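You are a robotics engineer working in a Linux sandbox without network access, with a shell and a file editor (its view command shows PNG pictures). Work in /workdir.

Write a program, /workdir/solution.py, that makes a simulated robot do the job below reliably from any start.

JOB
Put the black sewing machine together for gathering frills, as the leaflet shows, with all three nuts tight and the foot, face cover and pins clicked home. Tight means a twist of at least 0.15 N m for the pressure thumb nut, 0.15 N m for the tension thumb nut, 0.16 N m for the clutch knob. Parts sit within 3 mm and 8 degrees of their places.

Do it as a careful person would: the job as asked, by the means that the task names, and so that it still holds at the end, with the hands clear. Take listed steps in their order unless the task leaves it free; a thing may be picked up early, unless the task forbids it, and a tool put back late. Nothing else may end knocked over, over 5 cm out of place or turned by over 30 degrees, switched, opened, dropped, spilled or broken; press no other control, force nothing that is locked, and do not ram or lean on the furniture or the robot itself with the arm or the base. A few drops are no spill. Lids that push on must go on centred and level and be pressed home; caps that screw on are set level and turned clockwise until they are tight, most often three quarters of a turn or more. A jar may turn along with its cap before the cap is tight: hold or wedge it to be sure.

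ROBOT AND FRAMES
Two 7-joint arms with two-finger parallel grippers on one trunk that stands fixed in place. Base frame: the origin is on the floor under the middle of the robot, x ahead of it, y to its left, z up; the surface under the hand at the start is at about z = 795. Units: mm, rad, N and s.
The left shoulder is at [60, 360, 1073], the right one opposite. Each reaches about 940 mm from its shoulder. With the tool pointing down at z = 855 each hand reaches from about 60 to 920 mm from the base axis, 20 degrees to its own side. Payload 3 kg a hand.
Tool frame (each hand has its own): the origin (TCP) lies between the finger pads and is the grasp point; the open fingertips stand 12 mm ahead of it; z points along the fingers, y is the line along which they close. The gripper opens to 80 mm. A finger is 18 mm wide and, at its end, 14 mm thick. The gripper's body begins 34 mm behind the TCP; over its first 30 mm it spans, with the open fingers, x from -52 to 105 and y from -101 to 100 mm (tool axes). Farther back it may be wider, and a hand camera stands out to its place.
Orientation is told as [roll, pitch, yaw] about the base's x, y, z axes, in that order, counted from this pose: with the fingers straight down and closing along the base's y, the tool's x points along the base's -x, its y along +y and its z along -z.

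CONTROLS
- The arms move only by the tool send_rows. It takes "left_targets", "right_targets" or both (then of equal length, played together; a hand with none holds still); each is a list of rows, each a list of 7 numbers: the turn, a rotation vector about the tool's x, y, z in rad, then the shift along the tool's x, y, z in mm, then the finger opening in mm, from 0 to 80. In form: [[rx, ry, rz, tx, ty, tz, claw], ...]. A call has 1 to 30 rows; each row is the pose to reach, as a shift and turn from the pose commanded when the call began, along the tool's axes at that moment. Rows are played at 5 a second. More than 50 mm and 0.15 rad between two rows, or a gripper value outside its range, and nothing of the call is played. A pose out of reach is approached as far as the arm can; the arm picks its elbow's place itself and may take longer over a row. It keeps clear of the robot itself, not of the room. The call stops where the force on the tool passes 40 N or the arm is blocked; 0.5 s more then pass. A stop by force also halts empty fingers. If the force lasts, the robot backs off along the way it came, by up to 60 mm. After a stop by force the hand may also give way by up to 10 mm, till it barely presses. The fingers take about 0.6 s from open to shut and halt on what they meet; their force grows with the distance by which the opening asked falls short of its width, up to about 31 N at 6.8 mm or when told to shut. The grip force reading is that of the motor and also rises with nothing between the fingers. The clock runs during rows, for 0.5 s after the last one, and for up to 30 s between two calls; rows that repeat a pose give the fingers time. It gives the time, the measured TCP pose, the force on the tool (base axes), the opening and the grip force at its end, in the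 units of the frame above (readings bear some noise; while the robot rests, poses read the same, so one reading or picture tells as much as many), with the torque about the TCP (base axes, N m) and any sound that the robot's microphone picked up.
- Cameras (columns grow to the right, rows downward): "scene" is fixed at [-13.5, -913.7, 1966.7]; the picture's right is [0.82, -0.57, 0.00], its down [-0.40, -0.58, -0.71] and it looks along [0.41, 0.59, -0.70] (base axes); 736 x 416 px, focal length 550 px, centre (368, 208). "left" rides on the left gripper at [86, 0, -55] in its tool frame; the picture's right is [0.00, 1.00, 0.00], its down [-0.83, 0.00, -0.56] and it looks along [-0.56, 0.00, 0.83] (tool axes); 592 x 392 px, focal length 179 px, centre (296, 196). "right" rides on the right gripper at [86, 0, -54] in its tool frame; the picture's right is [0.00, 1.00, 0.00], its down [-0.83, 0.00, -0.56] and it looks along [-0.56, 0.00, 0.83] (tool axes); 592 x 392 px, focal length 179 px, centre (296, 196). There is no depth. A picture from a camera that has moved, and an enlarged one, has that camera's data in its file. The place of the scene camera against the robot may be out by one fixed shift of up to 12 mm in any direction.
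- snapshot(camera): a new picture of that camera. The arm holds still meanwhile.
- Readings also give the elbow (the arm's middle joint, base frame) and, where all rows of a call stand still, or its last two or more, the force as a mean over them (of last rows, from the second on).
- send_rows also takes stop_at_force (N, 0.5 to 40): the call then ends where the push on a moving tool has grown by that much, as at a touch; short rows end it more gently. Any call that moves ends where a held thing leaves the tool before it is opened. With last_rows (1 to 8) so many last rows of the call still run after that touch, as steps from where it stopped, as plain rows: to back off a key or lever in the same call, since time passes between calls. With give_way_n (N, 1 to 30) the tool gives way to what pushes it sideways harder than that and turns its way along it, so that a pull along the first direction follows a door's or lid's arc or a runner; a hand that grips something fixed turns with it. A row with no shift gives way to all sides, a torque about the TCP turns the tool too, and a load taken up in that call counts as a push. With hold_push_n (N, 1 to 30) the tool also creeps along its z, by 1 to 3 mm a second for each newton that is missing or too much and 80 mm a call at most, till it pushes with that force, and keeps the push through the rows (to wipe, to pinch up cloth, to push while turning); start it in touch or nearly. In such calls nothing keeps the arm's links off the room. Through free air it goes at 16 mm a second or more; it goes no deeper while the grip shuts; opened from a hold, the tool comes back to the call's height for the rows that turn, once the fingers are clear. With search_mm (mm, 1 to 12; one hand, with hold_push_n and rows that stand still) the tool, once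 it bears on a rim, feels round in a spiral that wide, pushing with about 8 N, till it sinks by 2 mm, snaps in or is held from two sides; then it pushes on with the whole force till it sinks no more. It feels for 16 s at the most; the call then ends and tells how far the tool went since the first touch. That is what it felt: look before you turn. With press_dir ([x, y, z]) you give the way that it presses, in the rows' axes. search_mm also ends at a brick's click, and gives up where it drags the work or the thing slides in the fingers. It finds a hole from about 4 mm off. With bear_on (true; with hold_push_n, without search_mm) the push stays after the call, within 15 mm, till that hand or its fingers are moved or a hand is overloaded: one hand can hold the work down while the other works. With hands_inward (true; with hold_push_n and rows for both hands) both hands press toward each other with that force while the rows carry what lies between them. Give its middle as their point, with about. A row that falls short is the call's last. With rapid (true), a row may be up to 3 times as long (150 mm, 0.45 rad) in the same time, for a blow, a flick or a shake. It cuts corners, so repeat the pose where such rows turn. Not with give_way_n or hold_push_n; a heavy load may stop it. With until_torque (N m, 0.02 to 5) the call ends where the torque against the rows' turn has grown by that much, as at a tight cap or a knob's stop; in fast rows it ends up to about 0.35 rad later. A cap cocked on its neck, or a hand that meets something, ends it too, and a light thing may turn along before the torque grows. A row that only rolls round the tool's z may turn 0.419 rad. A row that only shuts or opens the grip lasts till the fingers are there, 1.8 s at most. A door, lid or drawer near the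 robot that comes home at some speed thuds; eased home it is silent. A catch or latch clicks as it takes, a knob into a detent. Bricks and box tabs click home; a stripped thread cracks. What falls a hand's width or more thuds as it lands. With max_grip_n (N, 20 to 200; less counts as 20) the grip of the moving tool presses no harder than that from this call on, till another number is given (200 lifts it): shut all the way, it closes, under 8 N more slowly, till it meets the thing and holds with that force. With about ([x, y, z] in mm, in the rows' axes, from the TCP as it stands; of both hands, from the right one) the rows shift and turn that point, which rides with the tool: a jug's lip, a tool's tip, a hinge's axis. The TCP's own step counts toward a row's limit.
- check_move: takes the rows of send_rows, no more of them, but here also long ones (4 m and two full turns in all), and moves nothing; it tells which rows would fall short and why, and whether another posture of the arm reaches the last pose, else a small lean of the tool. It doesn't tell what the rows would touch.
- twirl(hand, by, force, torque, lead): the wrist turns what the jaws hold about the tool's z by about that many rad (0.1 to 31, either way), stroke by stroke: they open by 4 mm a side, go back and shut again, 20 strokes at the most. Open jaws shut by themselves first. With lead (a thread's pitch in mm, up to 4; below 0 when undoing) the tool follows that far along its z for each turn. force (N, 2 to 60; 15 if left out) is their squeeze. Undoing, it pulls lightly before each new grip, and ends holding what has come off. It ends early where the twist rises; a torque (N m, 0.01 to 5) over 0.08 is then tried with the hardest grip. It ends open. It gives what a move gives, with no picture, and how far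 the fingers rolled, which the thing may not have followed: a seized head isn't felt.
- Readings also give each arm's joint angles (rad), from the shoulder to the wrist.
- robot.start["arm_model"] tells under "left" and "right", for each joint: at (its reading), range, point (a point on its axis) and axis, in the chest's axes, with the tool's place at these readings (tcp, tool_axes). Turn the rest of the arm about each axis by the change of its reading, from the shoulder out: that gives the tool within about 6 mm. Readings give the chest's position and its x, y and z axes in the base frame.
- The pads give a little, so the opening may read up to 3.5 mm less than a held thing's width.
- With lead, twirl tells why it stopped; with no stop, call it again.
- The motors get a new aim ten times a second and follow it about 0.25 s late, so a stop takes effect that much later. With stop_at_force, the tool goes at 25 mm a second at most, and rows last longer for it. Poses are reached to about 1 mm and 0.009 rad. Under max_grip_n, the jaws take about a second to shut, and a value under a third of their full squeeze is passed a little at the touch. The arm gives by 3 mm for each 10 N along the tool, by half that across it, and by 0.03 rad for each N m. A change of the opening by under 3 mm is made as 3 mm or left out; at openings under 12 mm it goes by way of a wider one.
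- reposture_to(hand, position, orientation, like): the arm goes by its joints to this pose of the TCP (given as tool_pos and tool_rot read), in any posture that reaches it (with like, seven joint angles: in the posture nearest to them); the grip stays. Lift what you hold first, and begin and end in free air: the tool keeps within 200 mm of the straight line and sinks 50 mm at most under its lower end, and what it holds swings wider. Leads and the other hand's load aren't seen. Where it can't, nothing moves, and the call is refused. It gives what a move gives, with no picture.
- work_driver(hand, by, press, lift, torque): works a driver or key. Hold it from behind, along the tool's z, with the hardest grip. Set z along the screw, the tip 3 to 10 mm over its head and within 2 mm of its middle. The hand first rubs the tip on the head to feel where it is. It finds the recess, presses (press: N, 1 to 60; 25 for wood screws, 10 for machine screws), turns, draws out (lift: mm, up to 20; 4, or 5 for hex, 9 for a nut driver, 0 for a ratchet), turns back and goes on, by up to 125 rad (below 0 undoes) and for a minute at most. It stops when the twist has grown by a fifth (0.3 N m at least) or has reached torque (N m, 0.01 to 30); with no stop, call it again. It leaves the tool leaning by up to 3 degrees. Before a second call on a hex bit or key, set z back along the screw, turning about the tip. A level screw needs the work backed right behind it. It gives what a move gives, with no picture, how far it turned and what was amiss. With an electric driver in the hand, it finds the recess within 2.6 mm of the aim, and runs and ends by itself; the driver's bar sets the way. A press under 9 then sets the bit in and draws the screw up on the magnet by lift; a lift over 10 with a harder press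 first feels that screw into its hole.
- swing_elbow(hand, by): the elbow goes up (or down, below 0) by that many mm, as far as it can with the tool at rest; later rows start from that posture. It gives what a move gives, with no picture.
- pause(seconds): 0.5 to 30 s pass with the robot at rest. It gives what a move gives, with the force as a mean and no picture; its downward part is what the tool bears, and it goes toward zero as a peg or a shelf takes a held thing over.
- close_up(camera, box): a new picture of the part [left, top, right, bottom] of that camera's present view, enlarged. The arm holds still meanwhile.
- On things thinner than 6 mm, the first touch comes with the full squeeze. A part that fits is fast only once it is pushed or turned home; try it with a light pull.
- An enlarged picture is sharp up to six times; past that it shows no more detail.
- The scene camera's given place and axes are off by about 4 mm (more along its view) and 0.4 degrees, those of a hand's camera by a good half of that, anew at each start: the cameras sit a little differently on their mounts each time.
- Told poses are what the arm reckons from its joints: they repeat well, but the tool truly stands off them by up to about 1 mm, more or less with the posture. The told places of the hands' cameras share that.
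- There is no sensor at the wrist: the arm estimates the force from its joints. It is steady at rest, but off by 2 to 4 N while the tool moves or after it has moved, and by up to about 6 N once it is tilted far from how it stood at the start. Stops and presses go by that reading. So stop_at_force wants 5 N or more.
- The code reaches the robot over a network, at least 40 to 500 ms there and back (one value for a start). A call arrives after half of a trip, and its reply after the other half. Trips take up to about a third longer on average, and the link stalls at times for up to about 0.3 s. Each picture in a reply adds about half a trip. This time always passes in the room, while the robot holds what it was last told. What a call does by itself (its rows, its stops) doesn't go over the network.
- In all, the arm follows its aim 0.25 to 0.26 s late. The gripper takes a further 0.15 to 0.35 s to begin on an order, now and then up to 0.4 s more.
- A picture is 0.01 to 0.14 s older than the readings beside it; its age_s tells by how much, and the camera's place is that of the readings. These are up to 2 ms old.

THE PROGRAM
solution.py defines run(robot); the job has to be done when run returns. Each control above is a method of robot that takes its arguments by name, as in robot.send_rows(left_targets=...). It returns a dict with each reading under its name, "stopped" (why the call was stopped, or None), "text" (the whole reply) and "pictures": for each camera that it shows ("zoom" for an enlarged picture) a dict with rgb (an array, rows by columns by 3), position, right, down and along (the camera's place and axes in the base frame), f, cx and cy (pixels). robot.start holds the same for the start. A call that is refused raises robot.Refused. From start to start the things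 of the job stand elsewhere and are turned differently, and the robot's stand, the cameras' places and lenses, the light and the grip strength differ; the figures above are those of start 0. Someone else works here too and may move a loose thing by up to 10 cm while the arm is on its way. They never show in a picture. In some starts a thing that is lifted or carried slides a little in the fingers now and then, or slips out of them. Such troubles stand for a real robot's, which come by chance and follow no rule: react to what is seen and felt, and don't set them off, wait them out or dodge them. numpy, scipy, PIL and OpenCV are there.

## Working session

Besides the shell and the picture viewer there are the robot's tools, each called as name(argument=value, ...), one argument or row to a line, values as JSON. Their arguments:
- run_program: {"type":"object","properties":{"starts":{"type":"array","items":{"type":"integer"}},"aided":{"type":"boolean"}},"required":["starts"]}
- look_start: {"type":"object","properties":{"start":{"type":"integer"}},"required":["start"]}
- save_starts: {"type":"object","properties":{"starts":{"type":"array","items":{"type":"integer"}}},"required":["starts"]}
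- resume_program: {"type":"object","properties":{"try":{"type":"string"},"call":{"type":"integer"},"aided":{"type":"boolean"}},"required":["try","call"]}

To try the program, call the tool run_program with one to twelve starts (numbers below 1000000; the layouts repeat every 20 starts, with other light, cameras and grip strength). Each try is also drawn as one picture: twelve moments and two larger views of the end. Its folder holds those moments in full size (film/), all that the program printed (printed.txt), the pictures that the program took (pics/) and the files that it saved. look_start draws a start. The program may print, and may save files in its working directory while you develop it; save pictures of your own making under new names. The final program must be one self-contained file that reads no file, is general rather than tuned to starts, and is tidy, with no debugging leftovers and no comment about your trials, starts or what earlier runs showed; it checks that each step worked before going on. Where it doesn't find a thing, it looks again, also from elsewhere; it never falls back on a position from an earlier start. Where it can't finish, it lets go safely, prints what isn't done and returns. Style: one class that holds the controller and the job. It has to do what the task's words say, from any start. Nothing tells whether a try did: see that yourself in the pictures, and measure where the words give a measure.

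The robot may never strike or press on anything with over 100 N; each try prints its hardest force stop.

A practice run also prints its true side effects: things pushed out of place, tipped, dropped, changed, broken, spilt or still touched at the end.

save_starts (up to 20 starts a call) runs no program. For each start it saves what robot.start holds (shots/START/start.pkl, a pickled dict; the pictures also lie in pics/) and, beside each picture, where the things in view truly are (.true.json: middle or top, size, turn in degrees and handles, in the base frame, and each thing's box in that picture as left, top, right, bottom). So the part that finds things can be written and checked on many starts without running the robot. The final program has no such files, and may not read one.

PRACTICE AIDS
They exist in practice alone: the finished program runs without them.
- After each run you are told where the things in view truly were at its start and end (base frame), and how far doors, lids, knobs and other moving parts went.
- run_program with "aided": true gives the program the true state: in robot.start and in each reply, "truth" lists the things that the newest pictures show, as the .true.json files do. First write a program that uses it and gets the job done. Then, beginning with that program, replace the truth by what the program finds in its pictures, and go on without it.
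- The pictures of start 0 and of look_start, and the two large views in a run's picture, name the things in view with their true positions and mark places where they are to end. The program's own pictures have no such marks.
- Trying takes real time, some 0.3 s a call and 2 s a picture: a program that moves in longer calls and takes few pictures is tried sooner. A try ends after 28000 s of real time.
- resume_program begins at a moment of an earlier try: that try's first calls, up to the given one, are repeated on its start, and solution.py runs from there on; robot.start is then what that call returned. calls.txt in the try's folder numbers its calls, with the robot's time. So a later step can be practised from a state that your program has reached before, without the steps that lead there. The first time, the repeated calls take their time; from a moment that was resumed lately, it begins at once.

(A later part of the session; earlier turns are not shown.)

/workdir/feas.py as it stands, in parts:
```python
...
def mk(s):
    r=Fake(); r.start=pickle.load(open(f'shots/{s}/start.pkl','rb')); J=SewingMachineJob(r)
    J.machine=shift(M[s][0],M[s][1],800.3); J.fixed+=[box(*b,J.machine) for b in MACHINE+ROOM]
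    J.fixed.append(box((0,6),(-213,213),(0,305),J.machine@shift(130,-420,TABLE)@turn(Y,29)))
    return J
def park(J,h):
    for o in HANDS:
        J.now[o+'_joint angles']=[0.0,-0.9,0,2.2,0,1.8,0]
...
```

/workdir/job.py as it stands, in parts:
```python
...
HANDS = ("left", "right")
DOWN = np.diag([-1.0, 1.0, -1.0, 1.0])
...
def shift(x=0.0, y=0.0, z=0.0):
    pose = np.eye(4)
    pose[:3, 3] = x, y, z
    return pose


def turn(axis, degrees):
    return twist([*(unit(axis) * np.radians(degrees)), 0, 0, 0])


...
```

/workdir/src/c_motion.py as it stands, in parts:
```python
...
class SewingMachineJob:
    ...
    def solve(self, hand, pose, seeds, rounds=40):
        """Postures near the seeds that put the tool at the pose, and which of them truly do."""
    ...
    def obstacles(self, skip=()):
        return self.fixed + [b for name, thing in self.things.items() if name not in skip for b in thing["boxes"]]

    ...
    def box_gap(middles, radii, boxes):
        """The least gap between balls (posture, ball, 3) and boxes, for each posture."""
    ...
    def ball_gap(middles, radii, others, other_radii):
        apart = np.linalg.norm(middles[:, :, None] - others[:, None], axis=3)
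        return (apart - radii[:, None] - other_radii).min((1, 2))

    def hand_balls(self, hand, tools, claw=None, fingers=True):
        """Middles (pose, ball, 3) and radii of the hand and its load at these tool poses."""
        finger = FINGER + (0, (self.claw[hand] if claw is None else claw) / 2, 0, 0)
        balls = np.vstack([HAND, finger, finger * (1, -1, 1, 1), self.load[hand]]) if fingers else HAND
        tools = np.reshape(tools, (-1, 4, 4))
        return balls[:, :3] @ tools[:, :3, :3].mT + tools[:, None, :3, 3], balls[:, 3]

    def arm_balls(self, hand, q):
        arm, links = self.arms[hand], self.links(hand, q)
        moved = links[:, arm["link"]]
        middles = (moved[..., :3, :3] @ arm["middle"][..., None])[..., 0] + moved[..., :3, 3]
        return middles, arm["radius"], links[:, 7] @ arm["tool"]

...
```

```bash
cd /workdir; cat > feas2.py <<'EOF'
from feas import *
def parts(J,hand,q):
    link=J.arms[hand]['link']; arm,radii,tools=J.arm_balls(hand,q); body,br=J.hand_balls(hand,tools,fingers=False)
    outer=np.hstack([arm[:,link>=5],body]),np.r_[radii[link>=5],br]; fore=(link==4)|(link==5)&(radii<40)
    return np.array([J.box_gap(arm[:,link>2],radii[link>2],J.obstacles()),J.ball_gap(*outer,arm[:,link<=2],radii[link<=2]),J.ball_gap(body[:,:-2],br[:-2],arm[:,fore],radii[fore]),J.box_gap(body,br,J.fixed[:3])]).T
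J=mk(0); print(parts(J,'right',[-0.468,-1.145,1.625,2.564,2.859,0.628,0.766]))
def best(J,h,P,n=600):
    lo,hi=J.arms[h]['limits']
    q,g=J.solve(h,P,J.random.uniform(lo,hi,(n,7)),50); q=q[g]
    if not len(q): return 'none'
    pp=parts(J,h,q); room=np.minimum(q-lo,hi-q).min(1)
    sc=np.minimum(pp.min(1),room*200); k=sc.argmax()
    return f'{len(q)} {q[k]} {pp[k].round()} room {room[k]:.2f}'
if __name__=='__main__':
  for s in (8,11,17,1,13):
    J=mk(s); park(J,'left')
    for h in HANDS:
      for x in (-40,-80):
        print(s,h,x,best(J,h,J.machine@shift(x,72,118)@turn(Z,180)@turn(Y,90)@DOWN))
    for x in (-18,-50): print(s,'foot',x,best(J,'left',J.machine@shift(x,77,24)@turn(Y,-60)@DOWN))
EOF
python3 feas2.py
```

```text
[[-26.06 135.87 139.16 220.99]]
8 left -40 133 [-2.26  1.35  1.12  2.92  2.38  0.73 -1.09] [131.  38. 131. 158.] room 0.12
8 left -80 27 [ 0.67 -1.36 -2.07  3.01  2.25  0.61 -1.08] [131.   5. 133. 142.] room 0.03
8 right -40 none
8 right -80 277 [ 1.41  1.39 -0.12  0.63 -1.54  1.35 -1.11] [102. 228.  68. 142.] room 0.34
8 foot -18 none
8 foot -50 none
11 left -40 136 [ 1.97  1.33 -1.14  2.84 -2.52  0.93  1.13] [ 42.  82.  79. 186.] room 0.20
11 left -80 137 [ 2.05  1.18 -1.14  2.96 -2.45  0.98  1.01] [ 17.  43.  78. 162.] room 0.08
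11 right -40 234 [ 1.7   1.32 -0.89  1.15 -0.99  0.88 -0.95] [107. 235.  81. 186.] room 0.41
11 right -80 254 [-1.39 -1.23  2.34  1.23 -1.09  0.96 -0.9 ] [ 82. 233.  80. 162.] room 0.49
11 foot -18 none
11 foot -50 none
17 left -40 147 [ 1.9   1.31 -1.22  2.65 -2.55  0.82  1.02] [ 70. 144.  81. 223.] room 0.31
17 left -80 122 [ 1.97  1.11 -1.22  2.78 -2.5   0.92  0.85] [ 52. 106.  82. 194.] room 0.26
17 right -40 225 [-1.43 -1.3   2.15  1.32 -1.05  0.73 -0.84] [113. 232.  84. 223.] room 0.43
17 right -80 242 [ 1.76  1.2  -0.91  1.41 -1.15  0.81 -0.79] [ 87. 228.  84. 194.] room 0.52
17 foot -18 none
17 foot -50 none
1 left -40 270 [-0.91 -0.73  1.86  2.84 -2.19  0.96  0.34] [ 38. 106.  98. 158.] room 0.19
1 left -80 262 [-0.66 -0.89  1.82  2.91 -2.03  0.79  0.38] [ 24.  81.  98. 142.] room 0.13
1 right -40 234 [ 1.65  0.74 -0.49  1.88 -1.65  1.14 -0.51] [ 91. 204.  88. 158.] room 0.98
1 right -80 249 [ 1.66  0.69 -0.4   1.93 -1.64  1.24 -0.52] [ 86. 201.  86. 142.] room 1.04
1 foot -18 198 [ 0.79  0.24 -0.27  2.69 -2.57  0.83 -3.21] [ 63. 145. 138. 171.] room 0.29
1 foot -50 194 [ 1.8   0.51 -1.08  2.72 -2.55  0.64 -2.82] [ 86. 116. 121. 140.] room 0.31
13 left -40 274 [-0.9  -0.7   1.86  2.85 -2.18  0.98  0.32] [ 43. 105.  99. 157.] room 0.19
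13 left -80 196 [-0.69 -0.75  1.82  2.93 -2.04  0.9   0.31] [ 40.  80. 100. 141.] room 0.11
13 right -40 233 [ 1.66  0.74 -0.49  1.89 -1.65  1.15 -0.51] [ 90. 203.  88. 157.] room 0.99
13 right -80 250 [ 1.66  0.69 -0.4   1.94 -1.64  1.24 -0.51] [ 85. 200.  86. 141.] room 1.04
13 foot -18 198 [ 0.79  0.24 -0.27  2.7  -2.56  0.83 -3.21] [ 63. 143. 138. 168.] room 0.30
13 foot -50 192 [-1.3  -0.54  2.04  2.72 -2.55  0.62 -2.78] [ 86. 115. 120. 137.] room 0.32
```

```bash
cd /workdir; cat > feas3.py <<'EOF'
from feas2 import *
for s in (8,11,17,2,13,10,7):
    J=mk(s); park(J,'left')
    for th in (25,35,45,52):
        print(s,th,'grasp',best(J,'left',J.machine@shift(-50,77,20)@turn(Y,-th)@DOWN,300))
    for th in (40,):
        print(s,th,'push camup',best(J,'left',J.machine@shift(-45,124,22)@turn(Y,-th)@DOWN@turn(Z,180),300))
    if s in (8,11):
      for th in (35,45,52,60):
        print(s,th,'right',best(J,'right',J.machine@shift(-30,77,20)@turn(Y,-th)@DOWN,300))
EOF
python3 feas3.py
```

```text
[[-26.06 135.87 139.16 220.99]]
8 25 grasp 136 [ 1.25 -0.94 -1.88  2.75 -2.1   0.62  1.15] [ 55. 118.  84. 159.] room 0.28
8 35 grasp 106 [-1.85  0.84  1.21  2.74 -2.51  0.49  1.55] [ 65.  88.  93. 147.] room 0.30
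8 45 grasp 89 [-1.61 -0.84  1.87  2.85  2.71  0.84 -2.02] [ 85.  70. 101. 140.] room 0.15
8 52 grasp none
8 40 push camup 133 [ 1.07 -1.11 -1.98  2.72 -2.55  0.53 -1.93] [ 79.  95. 109. 204.] room 0.32
8 35 right none
8 45 right none
8 52 right none
8 60 right none
11 25 grasp 174 [ 1.61 -0.88 -1.9   2.63 -2.05  0.65  1.39] [ 55. 160.  87. 201.] room 0.40
11 35 grasp 121 [ 1.52 -1.05 -1.89  2.69 -2.38  0.76  1.5 ] [ 69. 129.  88. 191.] room 0.35
11 45 grasp 82 [ 1.45 -1.17 -1.94  2.73 -2.69  0.83  1.6 ] [ 86. 107.  90. 186.] room 0.17
11 52 grasp none
11 40 push camup 127 [ 1.32 -1.23 -1.93  2.69 -2.51  0.76 -1.81] [ 79. 122. 105. 247.] room 0.35
11 35 right 115 [ 0.97  1.23  0.25  0.86 -0.98  0.95  1.57] [ 52. 235. 107. 210.] room 0.50
11 45 right 94 [ 1.27  1.21 -0.3   0.97 -0.65  0.77  1.63] [ 67. 240. 110. 205.] room 0.45
11 52 right 77 [-1.65 -1.32  2.43  1.02 -0.32  0.67  1.6 ] [ 79. 246. 113. 204.] room 0.41
11 60 right 82 [ 1.56  1.39 -0.83  1.03 -0.37  0.67  1.72] [ 81. 245. 110. 199.] room 0.34
17 25 grasp 177 [ 0.89  0.46 -0.52  2.35  2.    0.04 -1.54] [ 55. 160. 117. 249.] room 0.61
17 35 grasp 120 [ 1.45  0.77 -1.05  2.43  2.36  0.37 -1.6 ] [ 69. 163. 116. 241.] room 0.50
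17 45 grasp 129 [ 1.77  1.3  -1.18  2.53  2.59  0.69 -1.3 ] [ 86. 160. 123. 237.] room 0.27
17 52 grasp 86 [-1.27 -1.49  2.    2.55  2.79  0.72 -1.24] [ 75. 152. 125. 236.] room 0.07
17 40 push camup 129 [ 1.58 -1.28 -1.9   2.56 -2.45  0.87 -1.73] [ 79. 171. 104. 287.] room 0.41
2 25 grasp 166 [-1.91 -0.46  2.44  2.44  2.18  0.04 -1.53] [ 55. 153. 117. 202.] room 0.42
2 35 grasp 127 [ 1.66  0.74 -1.06  2.51  2.49  0.28 -1.59] [ 69. 153. 116. 192.] room 0.37
2 45 grasp 134 [-1.39  1.26  1.24  2.74 -2.62  1.12  1.72] [ 79. 131.  88. 187.] room 0.24
2 52 grasp 123 [-0.27  0.26  0.53  2.66 -2.71  0.7  -3.43] [ 75. 145. 148. 186.] room 0.16
2 40 push camup 130 [ 1.78 -0.84 -1.91  2.67 -2.48  0.74 -1.24] [ 75. 128. 124. 247.] room 0.37
13 25 grasp 170 [-1.16 -0.8   2.01  2.63  1.98  0.36 -0.87] [ 55. 106. 142. 157.] room 0.40
13 35 grasp 125 [ 1.95  0.8  -1.09  2.58  2.49  0.23 -1.35] [ 64. 128. 123. 144.] room 0.37
13 45 grasp 129 [-1.9  -0.24  2.4   2.66 -2.56  0.44 -3.18] [ 60. 140. 134. 137.] room 0.30
13 52 grasp 122 [-1.86 -0.24  2.42  2.71 -2.55  0.62 -3.15] [ 76. 131. 134. 135.] room 0.32
13 40 push camup 135 [-1.22  0.64  1.29  2.78 -2.45  0.77 -0.96] [ 54.  97. 136. 202.] room 0.26
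10 25 grasp 145 [-1.09 -0.64  2.13  2.64  1.94  0.14 -0.74] [ 55. 109. 138. 121.] room 0.40
10 35 grasp 159 [ 2.07  0.74 -1.03  2.55  2.58  0.08 -1.32] [ 40. 129. 124. 107.] room 0.28
10 45 grasp 135 [ 1.97  0.52 -1.17  2.63 -2.49  0.25 -2.84] [ 62. 123. 119.  96.] room 0.37
10 52 grasp 127 [-1.13 -0.52  1.98  2.69 -2.37  0.4  -2.91] [ 73. 122. 123.  92.] room 0.35
10 40 push camup 147 [ 1.7   0.29 -1.12  2.7  -2.58  0.29  0.09] [ 47. 101. 106. 164.] room 0.28
7 25 grasp 119 [ 1.24  0.55 -0.47  2.21 -0.54  0.17  1.38] [ 55. 243.  89. 201.] room 0.69
7 35 grasp 145 [-1.52 -0.72  2.31  2.26 -0.48  0.01  1.5 ] [ 69. 238.  92. 191.] room 0.56
7 45 grasp 121 [-1.28 -0.94  2.11  2.29 -0.41 -0.11  1.63] [ 74. 234.  95. 186.] room 0.44
7 52 grasp 138 [ 1.81  1.12 -0.81  1.8   2.44 -0.29 -1.04] [ 65. 221. 129. 185.] room 0.29
7 40 push camup 177 [ 1.75  0.83 -1.05  2.34 -0.76 -0.16 -1.33] [ 79. 242. 121. 247.] room 0.41
```

```bash
cd /workdir && ls && wc -l src/* && cat src/a_head.py src/b_const.py src/c_motion.py
```

```text
M.pkl
P0.pkl
Q0.pkl
__pycache__
ba.py
build.sh
dev.py
feas.py
feas2.py
feas3.py
geo.py
job.py
lay.py
mosaic.py
pics
runs
shots
solution.py
src
start0
v
   54 src/a_head.py
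   23 src/b_const.py
  244 src/c_motion.py
  321 total
"""Sets up the black sewing machine for gathering frills, in the order of the leaflet.

Units are mm, rad and N. A pose is a 4 x 4 matrix. The machine's frame has its origin in the
middle of the bed's top, x to the back, y toward the needle end and z up.
"""
import cv2
import numpy as np
from scipy import ndimage
from scipy.optimize import least_squares, linear_sum_assignment
from scipy.spatial.transform import Rotation

X, Y, Z = np.eye(3)
HANDS = ("left", "right")
DOWN = np.diag([-1.0, 1.0, -1.0, 1.0])


def unit(v):
    v = np.asarray(v, float)
    return v / np.linalg.norm(v, axis=-1, keepdims=True)


def shift(x=0.0, y=0.0, z=0.0):
    pose = np.eye(4)
    pose[:3, 3] = x, y, z
    return pose


def turn(axis, degrees):
    return twist([*(unit(axis) * np.radians(degrees)), 0, 0, 0])


def twist(six):
    """The pose with this rotation vector and shift."""
    pose = shift(*six[3:6])
    pose[:3, :3] = Rotation.from_rotvec(np.array(six[:3], float)).as_matrix()
    return pose


def untwist(pose):
    return np.r_[Rotation.from_matrix(pose[:3, :3]).as_rotvec(), pose[:3, 3]]


def inv(pose):
    return np.linalg.inv(pose)


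def apply(pose, points):
    return np.asarray(points, float) @ pose[:3, :3].T + pose[:3, 3]


def box(x, y, z, frame=np.eye(4)):
    """An obstacle with these spans in the given frame, as its pose and half sizes."""
    spans = np.array([x, y, z], float)
    return frame @ shift(*spans.mean(1)), np.ptp(spans, axis=1) / 2


# The hand as balls (x, y, z, radius) in the tool's frame; FINGER's y counts from the pad's face.
HAND = np.array([(0, y, z, 19) for y in np.linspace(-83, 83, 9) for z in (-52, -70, -86)]
                + [(-40, y, z, 14) for y in (-7, 7) for z in (-54, -70)]
                + [(90, -8, -66, 22), (90, 8, -66, 22), (55, 0, -85, 13), (0, -92, -105, 17),
                   (0, -65, -120, 13), (0, 70, -130, 25), (0, 0, -135, 46), (0, 0, -170, 46)], float)
FINGER = np.array([(x, 7.3, z, 7.3) for x in (-3, 3) for z in (4.7, -2)]
                  + [(0, 14, -14, 9), (0, 18, -27, 10)], float)

# Obstacles in the machine's frame, as spans of x, y and z.
TABLE = -60.3
MACHINE = [((-102, 102), (-193, 193), (TABLE, -5)), ((-90, 90), (-181, 181), (-5, 0)),
           ((-23, 23), (50, 98), (68, 197)), ((-10, 15), (70, 84), (10, 70)),
           ((-66, -23), (58, 86), (104, 132)), ((-13, 13), (61, 87), (190, 240)),
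           ((-33, 33), (-165, 60), (122, 183)), ((-16, 16), (-100, 0), (183, 196)),
           ((-40, 40), (-180, -85), (0, 130)), ((-57, -30), (-140, -115), (60, 140)),
           ((-17, 17), (-233, -160), (130, 164))]
ROOM = [((-262, 470), (-2000, 662), (-200, TABLE)), ((462, 700), (-2000, 2000), (-800, 2000)),
        ((-2000, 700), (660, 900), (-800, 2000)), ((335, 440), (410, 585), (TABLE, 170))]
# The robot's own platform, mast and head, in the base frame.
STAND = [((-210, 180), (-470, 470), (600, 740)), ((-195, -120), (-38, 38), (740, 1600)),
         ((-215, -15), (-90, 90), (1430, 1650))]


class Trouble(Exception):
    """Something did not go as it should."""


class SewingMachineJob:
    """The controller of both arms, their eyes, and the job."""

    def __init__(self, robot):
        self.robot = robot
        self.now = robot.start
        self.random = np.random.default_rng(0)
        self.arms = {hand: self.read_arm(hand) for hand in HANDS}
        self.claw = {hand: 80.0 for hand in HANDS}
        self.load = {hand: np.zeros((0, 4)) for hand in HANDS}
        self.mount = {hand: np.eye(4) for hand in HANDS}
        self.machine = None
        self.fixed = [box(*spans) for spans in STAND]
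        self.things = {}
        self.heard = ""

    # ---------------------------------------------------------------- kinematics

    def read_arm(self, hand):
        """The arm's joints, and balls that cover its links, in the posture of the start."""
        model, chest = self.now["arm_model"][hand], np.array(self.now["chest position"])
        point, axis = model["point"] + chest, unit(model["axis"])
        tool = shift(*(model["tcp"] + chest))
        tool[:3, :3] = Rotation.from_matrix(np.array(model["tool_axes"]).T).as_matrix()
        shoulder, upper, elbow, wrist = point[0], point[2], point[3], point[4]
        forearm = axis[4] * np.sign(axis[4] @ (wrist - elbow))
        balls = [(0, shoulder - Z * d, 70) for d in (90, 170, 250)]
        balls += [(2, shoulder + axis[1] * d, 62) for d in (-60, 60)]
        balls += [(2, shoulder + (upper - shoulder) * k, 60) for k in (0.3, 0.55, 0.8)]
        balls += [(3, elbow + axis[3] * d, 60) for d in (-55, 0, 55)]
        balls += [(4, wrist - forearm * d, 58) for d in (350, 280, 215)]
        balls += [(5, wrist - forearm * d + axis[5] * 70, 36) for d in (160, 110, 60)]
        balls += [(5, wrist + axis[5] * d, 50) for d in (0, 40, 75)]
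        balls += [(6, apply(tool, (0, 0, z)), 47) for z in (-205, -240)]
        cross = np.array([np.cross(np.eye(3), a) for a in axis])
        link, middle, radius = map(np.array, zip(*balls))
        return dict(at=np.array(model["at"]), limits=np.array(model["range"]).T, point=point, axis=axis,
                    cross=cross, tool=tool, link=link, middle=middle, radius=radius)

    def links(self, hand, q):
        """For each of the postures q, how its eight links stand against the start."""
        arm = self.arms[hand]
        angle = (np.atleast_2d(q) - arm["at"])[..., None, None]
        rot = np.eye(3) + np.sin(angle) * arm["cross"] + (1 - np.cos(angle)) * (arm["cross"] @ arm["cross"])
        links = np.tile(np.eye(4), (len(rot), 8, 1, 1))
        links[:, 1:, :3, :3] = rot
        links[:, 1:, :3, 3] = arm["point"] - (rot @ arm["point"][..., None])[..., 0]
        for i in range(2, 8):
            links[:, i] = links[:, i - 1] @ links[:, i]
        return links

    def solve(self, hand, pose, seeds, rounds=40):
        """Postures near the seeds that put the tool at the pose, and which of them truly do."""
        arm, q = self.arms[hand], np.array(seeds, float, ndmin=2)
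        low, high = arm["limits"]
        for k in range(rounds):
            links = self.links(hand, q)
            tool = links[:, 7] @ arm["tool"]
            axis = (links[:, :7, :3, :3] @ arm["axis"][..., None])[..., 0]
            point = (links[:, :7, :3, :3] @ arm["point"][..., None])[..., 0] + links[:, :7, :3, 3]
            miss = np.c_[(pose[:3, 3] - tool[:, :3, 3]) / 300,
                         Rotation.from_matrix(pose[:3, :3] @ tool[:, :3, :3].mT).as_rotvec()]
            jacobian = np.concatenate([np.cross(axis, tool[:, None, :3, 3] - point) / 300, axis], 2).mT
            inverse = jacobian.mT @ np.linalg.inv(jacobian @ jacobian.mT + 1e-3 * np.eye(6))
            step = (inverse @ miss[..., None])[..., 0]
            if k < rounds - 4:
                inward = 0.5 * (np.maximum(0, low + 0.45 - q) - np.maximum(0, q - high + 0.45))
                step += inward - (inverse @ jacobian @ inward[..., None])[..., 0]
            q = np.clip(q + step / np.maximum(1, np.abs(step).max(1, keepdims=True) / 0.5), low, high)
        return q, np.abs(miss).max(1) < 0.004

    def joints(self, hand):
        return np.array(self.now[hand + "_joint angles"])

    def tool(self, hand):
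        pose = shift(*self.now[hand + "_tool_pos"])
        pose[:3, :3] = Rotation.from_euler("xyz", self.now[hand + "_tool_rot"]).as_matrix()
        return pose @ DOWN

    # ---------------------------------------------------------------- keeping clear

    def obstacles(self, skip=()):
        return self.fixed + [b for name, thing in self.things.items() if name not in skip for b in thing["boxes"]]

    @staticmethod
    def box_gap(middles, radii, boxes):
        """The least gap between balls (posture, ball, 3) and boxes, for each posture."""
        gap = np.full(len(middles), np.inf)
        for pose, half in boxes:
            out = np.abs((middles - pose[:3, 3]) @ pose[:3, :3]) - half
            apart = np.sqrt((np.maximum(out, 0) ** 2).sum(2)) + np.minimum(out.max(2), 0)
            gap = np.minimum(gap, (apart - radii).min(1))
        return gap

    @staticmethod
    def ball_gap(middles, radii, others, other_radii):
        apart = np.linalg.norm(middles[:, :, None] - others[:, None], axis=3)
        return (apart - radii[:, None] - other_radii).min((1, 2))

    def hand_balls(self, hand, tools, claw=None, fingers=True):
        """Middles (pose, ball, 3) and radii of the hand and its load at these tool poses."""
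        finger = FINGER + (0, (self.claw[hand] if claw is None else claw) / 2, 0, 0)
        balls = np.vstack([HAND, finger, finger * (1, -1, 1, 1), self.load[hand]]) if fingers else HAND
        tools = np.reshape(tools, (-1, 4, 4))
        return balls[:, :3] @ tools[:, :3, :3].mT + tools[:, None, :3, 3], balls[:, 3]

    def arm_balls(self, hand, q):
        arm, links = self.arms[hand], self.links(hand, q)
        moved = links[:, arm["link"]]
        middles = (moved[..., :3, :3] @ arm["middle"][..., None])[..., 0] + moved[..., :3, 3]
        return middles, arm["radius"], links[:, 7] @ arm["tool"]

    def gap(self, hand, q, with_hand=True):
        """How far the arm is from the room, the other arm and itself, for each posture."""
        link = self.arms[hand]["link"]
        arm, radii, tools = self.arm_balls(hand, q)
        body, body_radii = self.hand_balls(hand, tools, fingers=with_hand)
        other = HANDS[hand == "left"]
        far, far_radii, far_tool = self.arm_balls(other, self.joints(other))
        far_body, far_body_radii = self.hand_balls(other, far_tool)
        far, far_radii = np.hstack([far, far_body[:, ::3]]), np.r_[far_radii, far_body_radii[::3] + 15]
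        outer = np.hstack([arm[:, link >= 5], body]), np.r_[radii[link >= 5], body_radii]
        fore = (link == 4) | (link == 5) & (radii < 40)
        gaps = [self.box_gap(arm[:, link > 2], radii[link > 2], self.obstacles()),
                self.ball_gap(*outer, arm[:, link <= 2], radii[link <= 2]),
                self.ball_gap(body[:, :len(HAND) - 2], body_radii[:len(HAND) - 2], arm[:, fore], radii[fore]),
                self.ball_gap(np.hstack([arm, body[:, ::3]]), np.r_[radii, body_radii[::3]], far, far_radii) - 25,
                self.box_gap(body, body_radii, self.obstacles() if with_hand else self.fixed[:len(STAND)])]
        return np.min(gaps, axis=0)

    def hand_gap(self, hand, poses, claw=None, skip=()):
        return self.box_gap(*self.hand_balls(hand, poses, claw), self.obstacles(skip))

    # ---------------------------------------------------------------- planning

    def posture(self, hand, poses):
        """The best posture at the first pose from which the arm can run through the others, and its cost."""
        low, high = self.arms[hand]["limits"]
        start = self.joints(hand)
        usual = np.array([0, 0, 0, 2.1, 0, 1.0, -0.8])
        seeds = usual + self.random.uniform(-1, 1, (48, 7)) * (1.8, 1.2, 1.8, 0.7, 2.4, 1.2, 2.6)
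        first, good = self.solve(hand, poses[0], np.vstack([start, seeds]))
        first = q = first[good]
        gap, room = np.full(len(q), np.inf), np.full(len(q), np.inf)
        for pose in [poses[0]] + [p for a, b in zip(poses, poses[1:]) for p in self.between(a, b, 60, 0.5)]:
            if len(q):
                q, good = self.solve(hand, pose, q, 7)
                gap = np.minimum(gap, np.where(good, self.gap(hand, q, with_hand=False), -np.inf))
                room = np.minimum(room, np.minimum(q - low, high - q).min(1))
        cost = (0.25 * np.linalg.norm((first - start) * (1, 1, 1, 1, 0.7, 0.7, 0.4), axis=1)
                + 0.3 * np.linalg.norm((first - usual) * (0.6, 1, 0.6, 0, 0.6, 0, 0.2), axis=1)
                + np.maximum(0, 60 - gap) / 15 + 8 * np.maximum(0, 0.35 - room))
        cost[(gap < 12) | (room < 0.06)] = np.inf
        return (first[cost.argmin()], cost.min()) if np.isfinite(cost).any() else (None, np.inf)

    @staticmethod
    def between(a, b, step, angle):
        """Poses on the straight way from a to b, b included."""
        way = untwist(inv(a) @ b)
        count = int(max(1, np.ceil(np.linalg.norm(way[3:]) / step), np.ceil(np.linalg.norm(way[:3]) / angle)))
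        return [a @ twist(way * k / count) for k in range(1, count + 1)]

    def route(self, hand, goal):
        """Postures that lead to the goal with straight runs of the joints clear of everything."""
        start = self.joints(hand)
        ends = self.gap(hand, [start, goal])

        def free(a, b):
            q = np.linspace(a, b, int(np.abs(b - a).max() / 0.04) + 2)
            need = [end - 3 + 60 * np.abs(q - at).max(1) for end, at in zip(ends, (start, goal))]
            need = np.minimum(30, np.min(need, axis=0))
            return all((self.gap(hand, q[k::4]) >= need[k::4]).all() for k in (2, 0, 1, 3) if len(q) > k)

        def raised(q):
            tool = self.links(hand, q)[0, 7] @ self.arms[hand]["tool"]
            lifted, good = self.solve(hand, shift(z=max(0, 1130 - tool[2, 3])) @ tool, q, 15)
            return lifted[0] if good[0] else q

        def shortest(path):
            if len(path) < 3:
                return path
            far = next(k for k in range(len(path) - 1, 0, -1) if k == 1 or free(path[0], path[k]))
            return path[:1] + shortest(path[far:])

        if free(start, goal):
            return [start, goal]
        trees = [[[start]], [[goal]]]
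        low, high = self.arms[hand]["limits"] + np.array([[0.1], [-0.1]])
        aims = [raised(start), raised(goal), raised((start + goal) / 2)]
        for k in range(500):
            spread = min(1.2, 0.2 + k / 100)
            aim = aims[k % 3] if k < 6 else np.clip(aims[k % 3] + self.random.normal(0, spread, 7), low, high)
            if self.gap(hand, aim)[0] < 30:
                continue
            joined = []
            for tree in trees:
                near = sorted(tree, key=lambda path: np.linalg.norm(path[-1] - aim))[:2]
                path = next((path for path in near if free(path[-1], aim)), None)
                if path:
                    tree.append(path + [aim])
                    joined.append(tree[-1])
            if len(joined) == 2:
                return shortest(joined[0] + joined[1][-2::-1])
        raise Trouble(f"no free way for the {hand} arm")

    # ---------------------------------------------------------------- moving

    def call(self, control, **arguments):
        self.now = getattr(self.robot, control)(**arguments)
        self.heard += self.now["text"]
        return self.now

    def travel(self, hand, goal):
        """Takes the arm to the posture through free air, in runs that are too short to stray."""
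        path = self.route(hand, goal)
        for a, b in zip(path, path[1:]):
            for q in np.linspace(a, b, int(np.abs((b - a) * (1, 1, 1, 1, 0.7, 0.7, 0.3)).max() / 0.8) + 2)[1:]:
                pose = self.links(hand, q)[0, 7] @ self.arms[hand]["tool"] @ DOWN
                angles = Rotation.from_matrix(pose[:3, :3]).as_euler("xyz")
                self.call("reposture_to", hand=hand, position=pose[:3, 3].tolist(),
                          orientation=angles.tolist(), like=q.tolist())
                if self.now["stopped"]:
                    raise Trouble(f"the {hand} arm was stopped on its way")

    def move(self, hand, pose, step=30, hold=0, **options):
        """Moves the tool straight to the pose; tells whether it got there without a stop."""
        here = self.tool(hand)
        rows = [[*untwist(inv(here) @ p), self.claw[hand]] for p in self.between(here, pose, step, 0.12)]
        rows = np.array(rows + rows[-1:] * hold)
        self.call("send_rows", **{hand + "_targets": rows[:30].tolist()}, **options)
        if len(rows) > 30 and not self.now["stopped"]:
            return self.move(hand, pose, step, hold, **options)
        return not self.now["stopped"]

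    def grip(self, hand, claw, **options):
        self.claw[hand] = float(claw)
        self.call("send_rows", **{hand + "_targets": [[0, 0, 0, 0, 0, 0, self.claw[hand]]] * 2}, **options)
        return self.now[hand + "_opening"]
```

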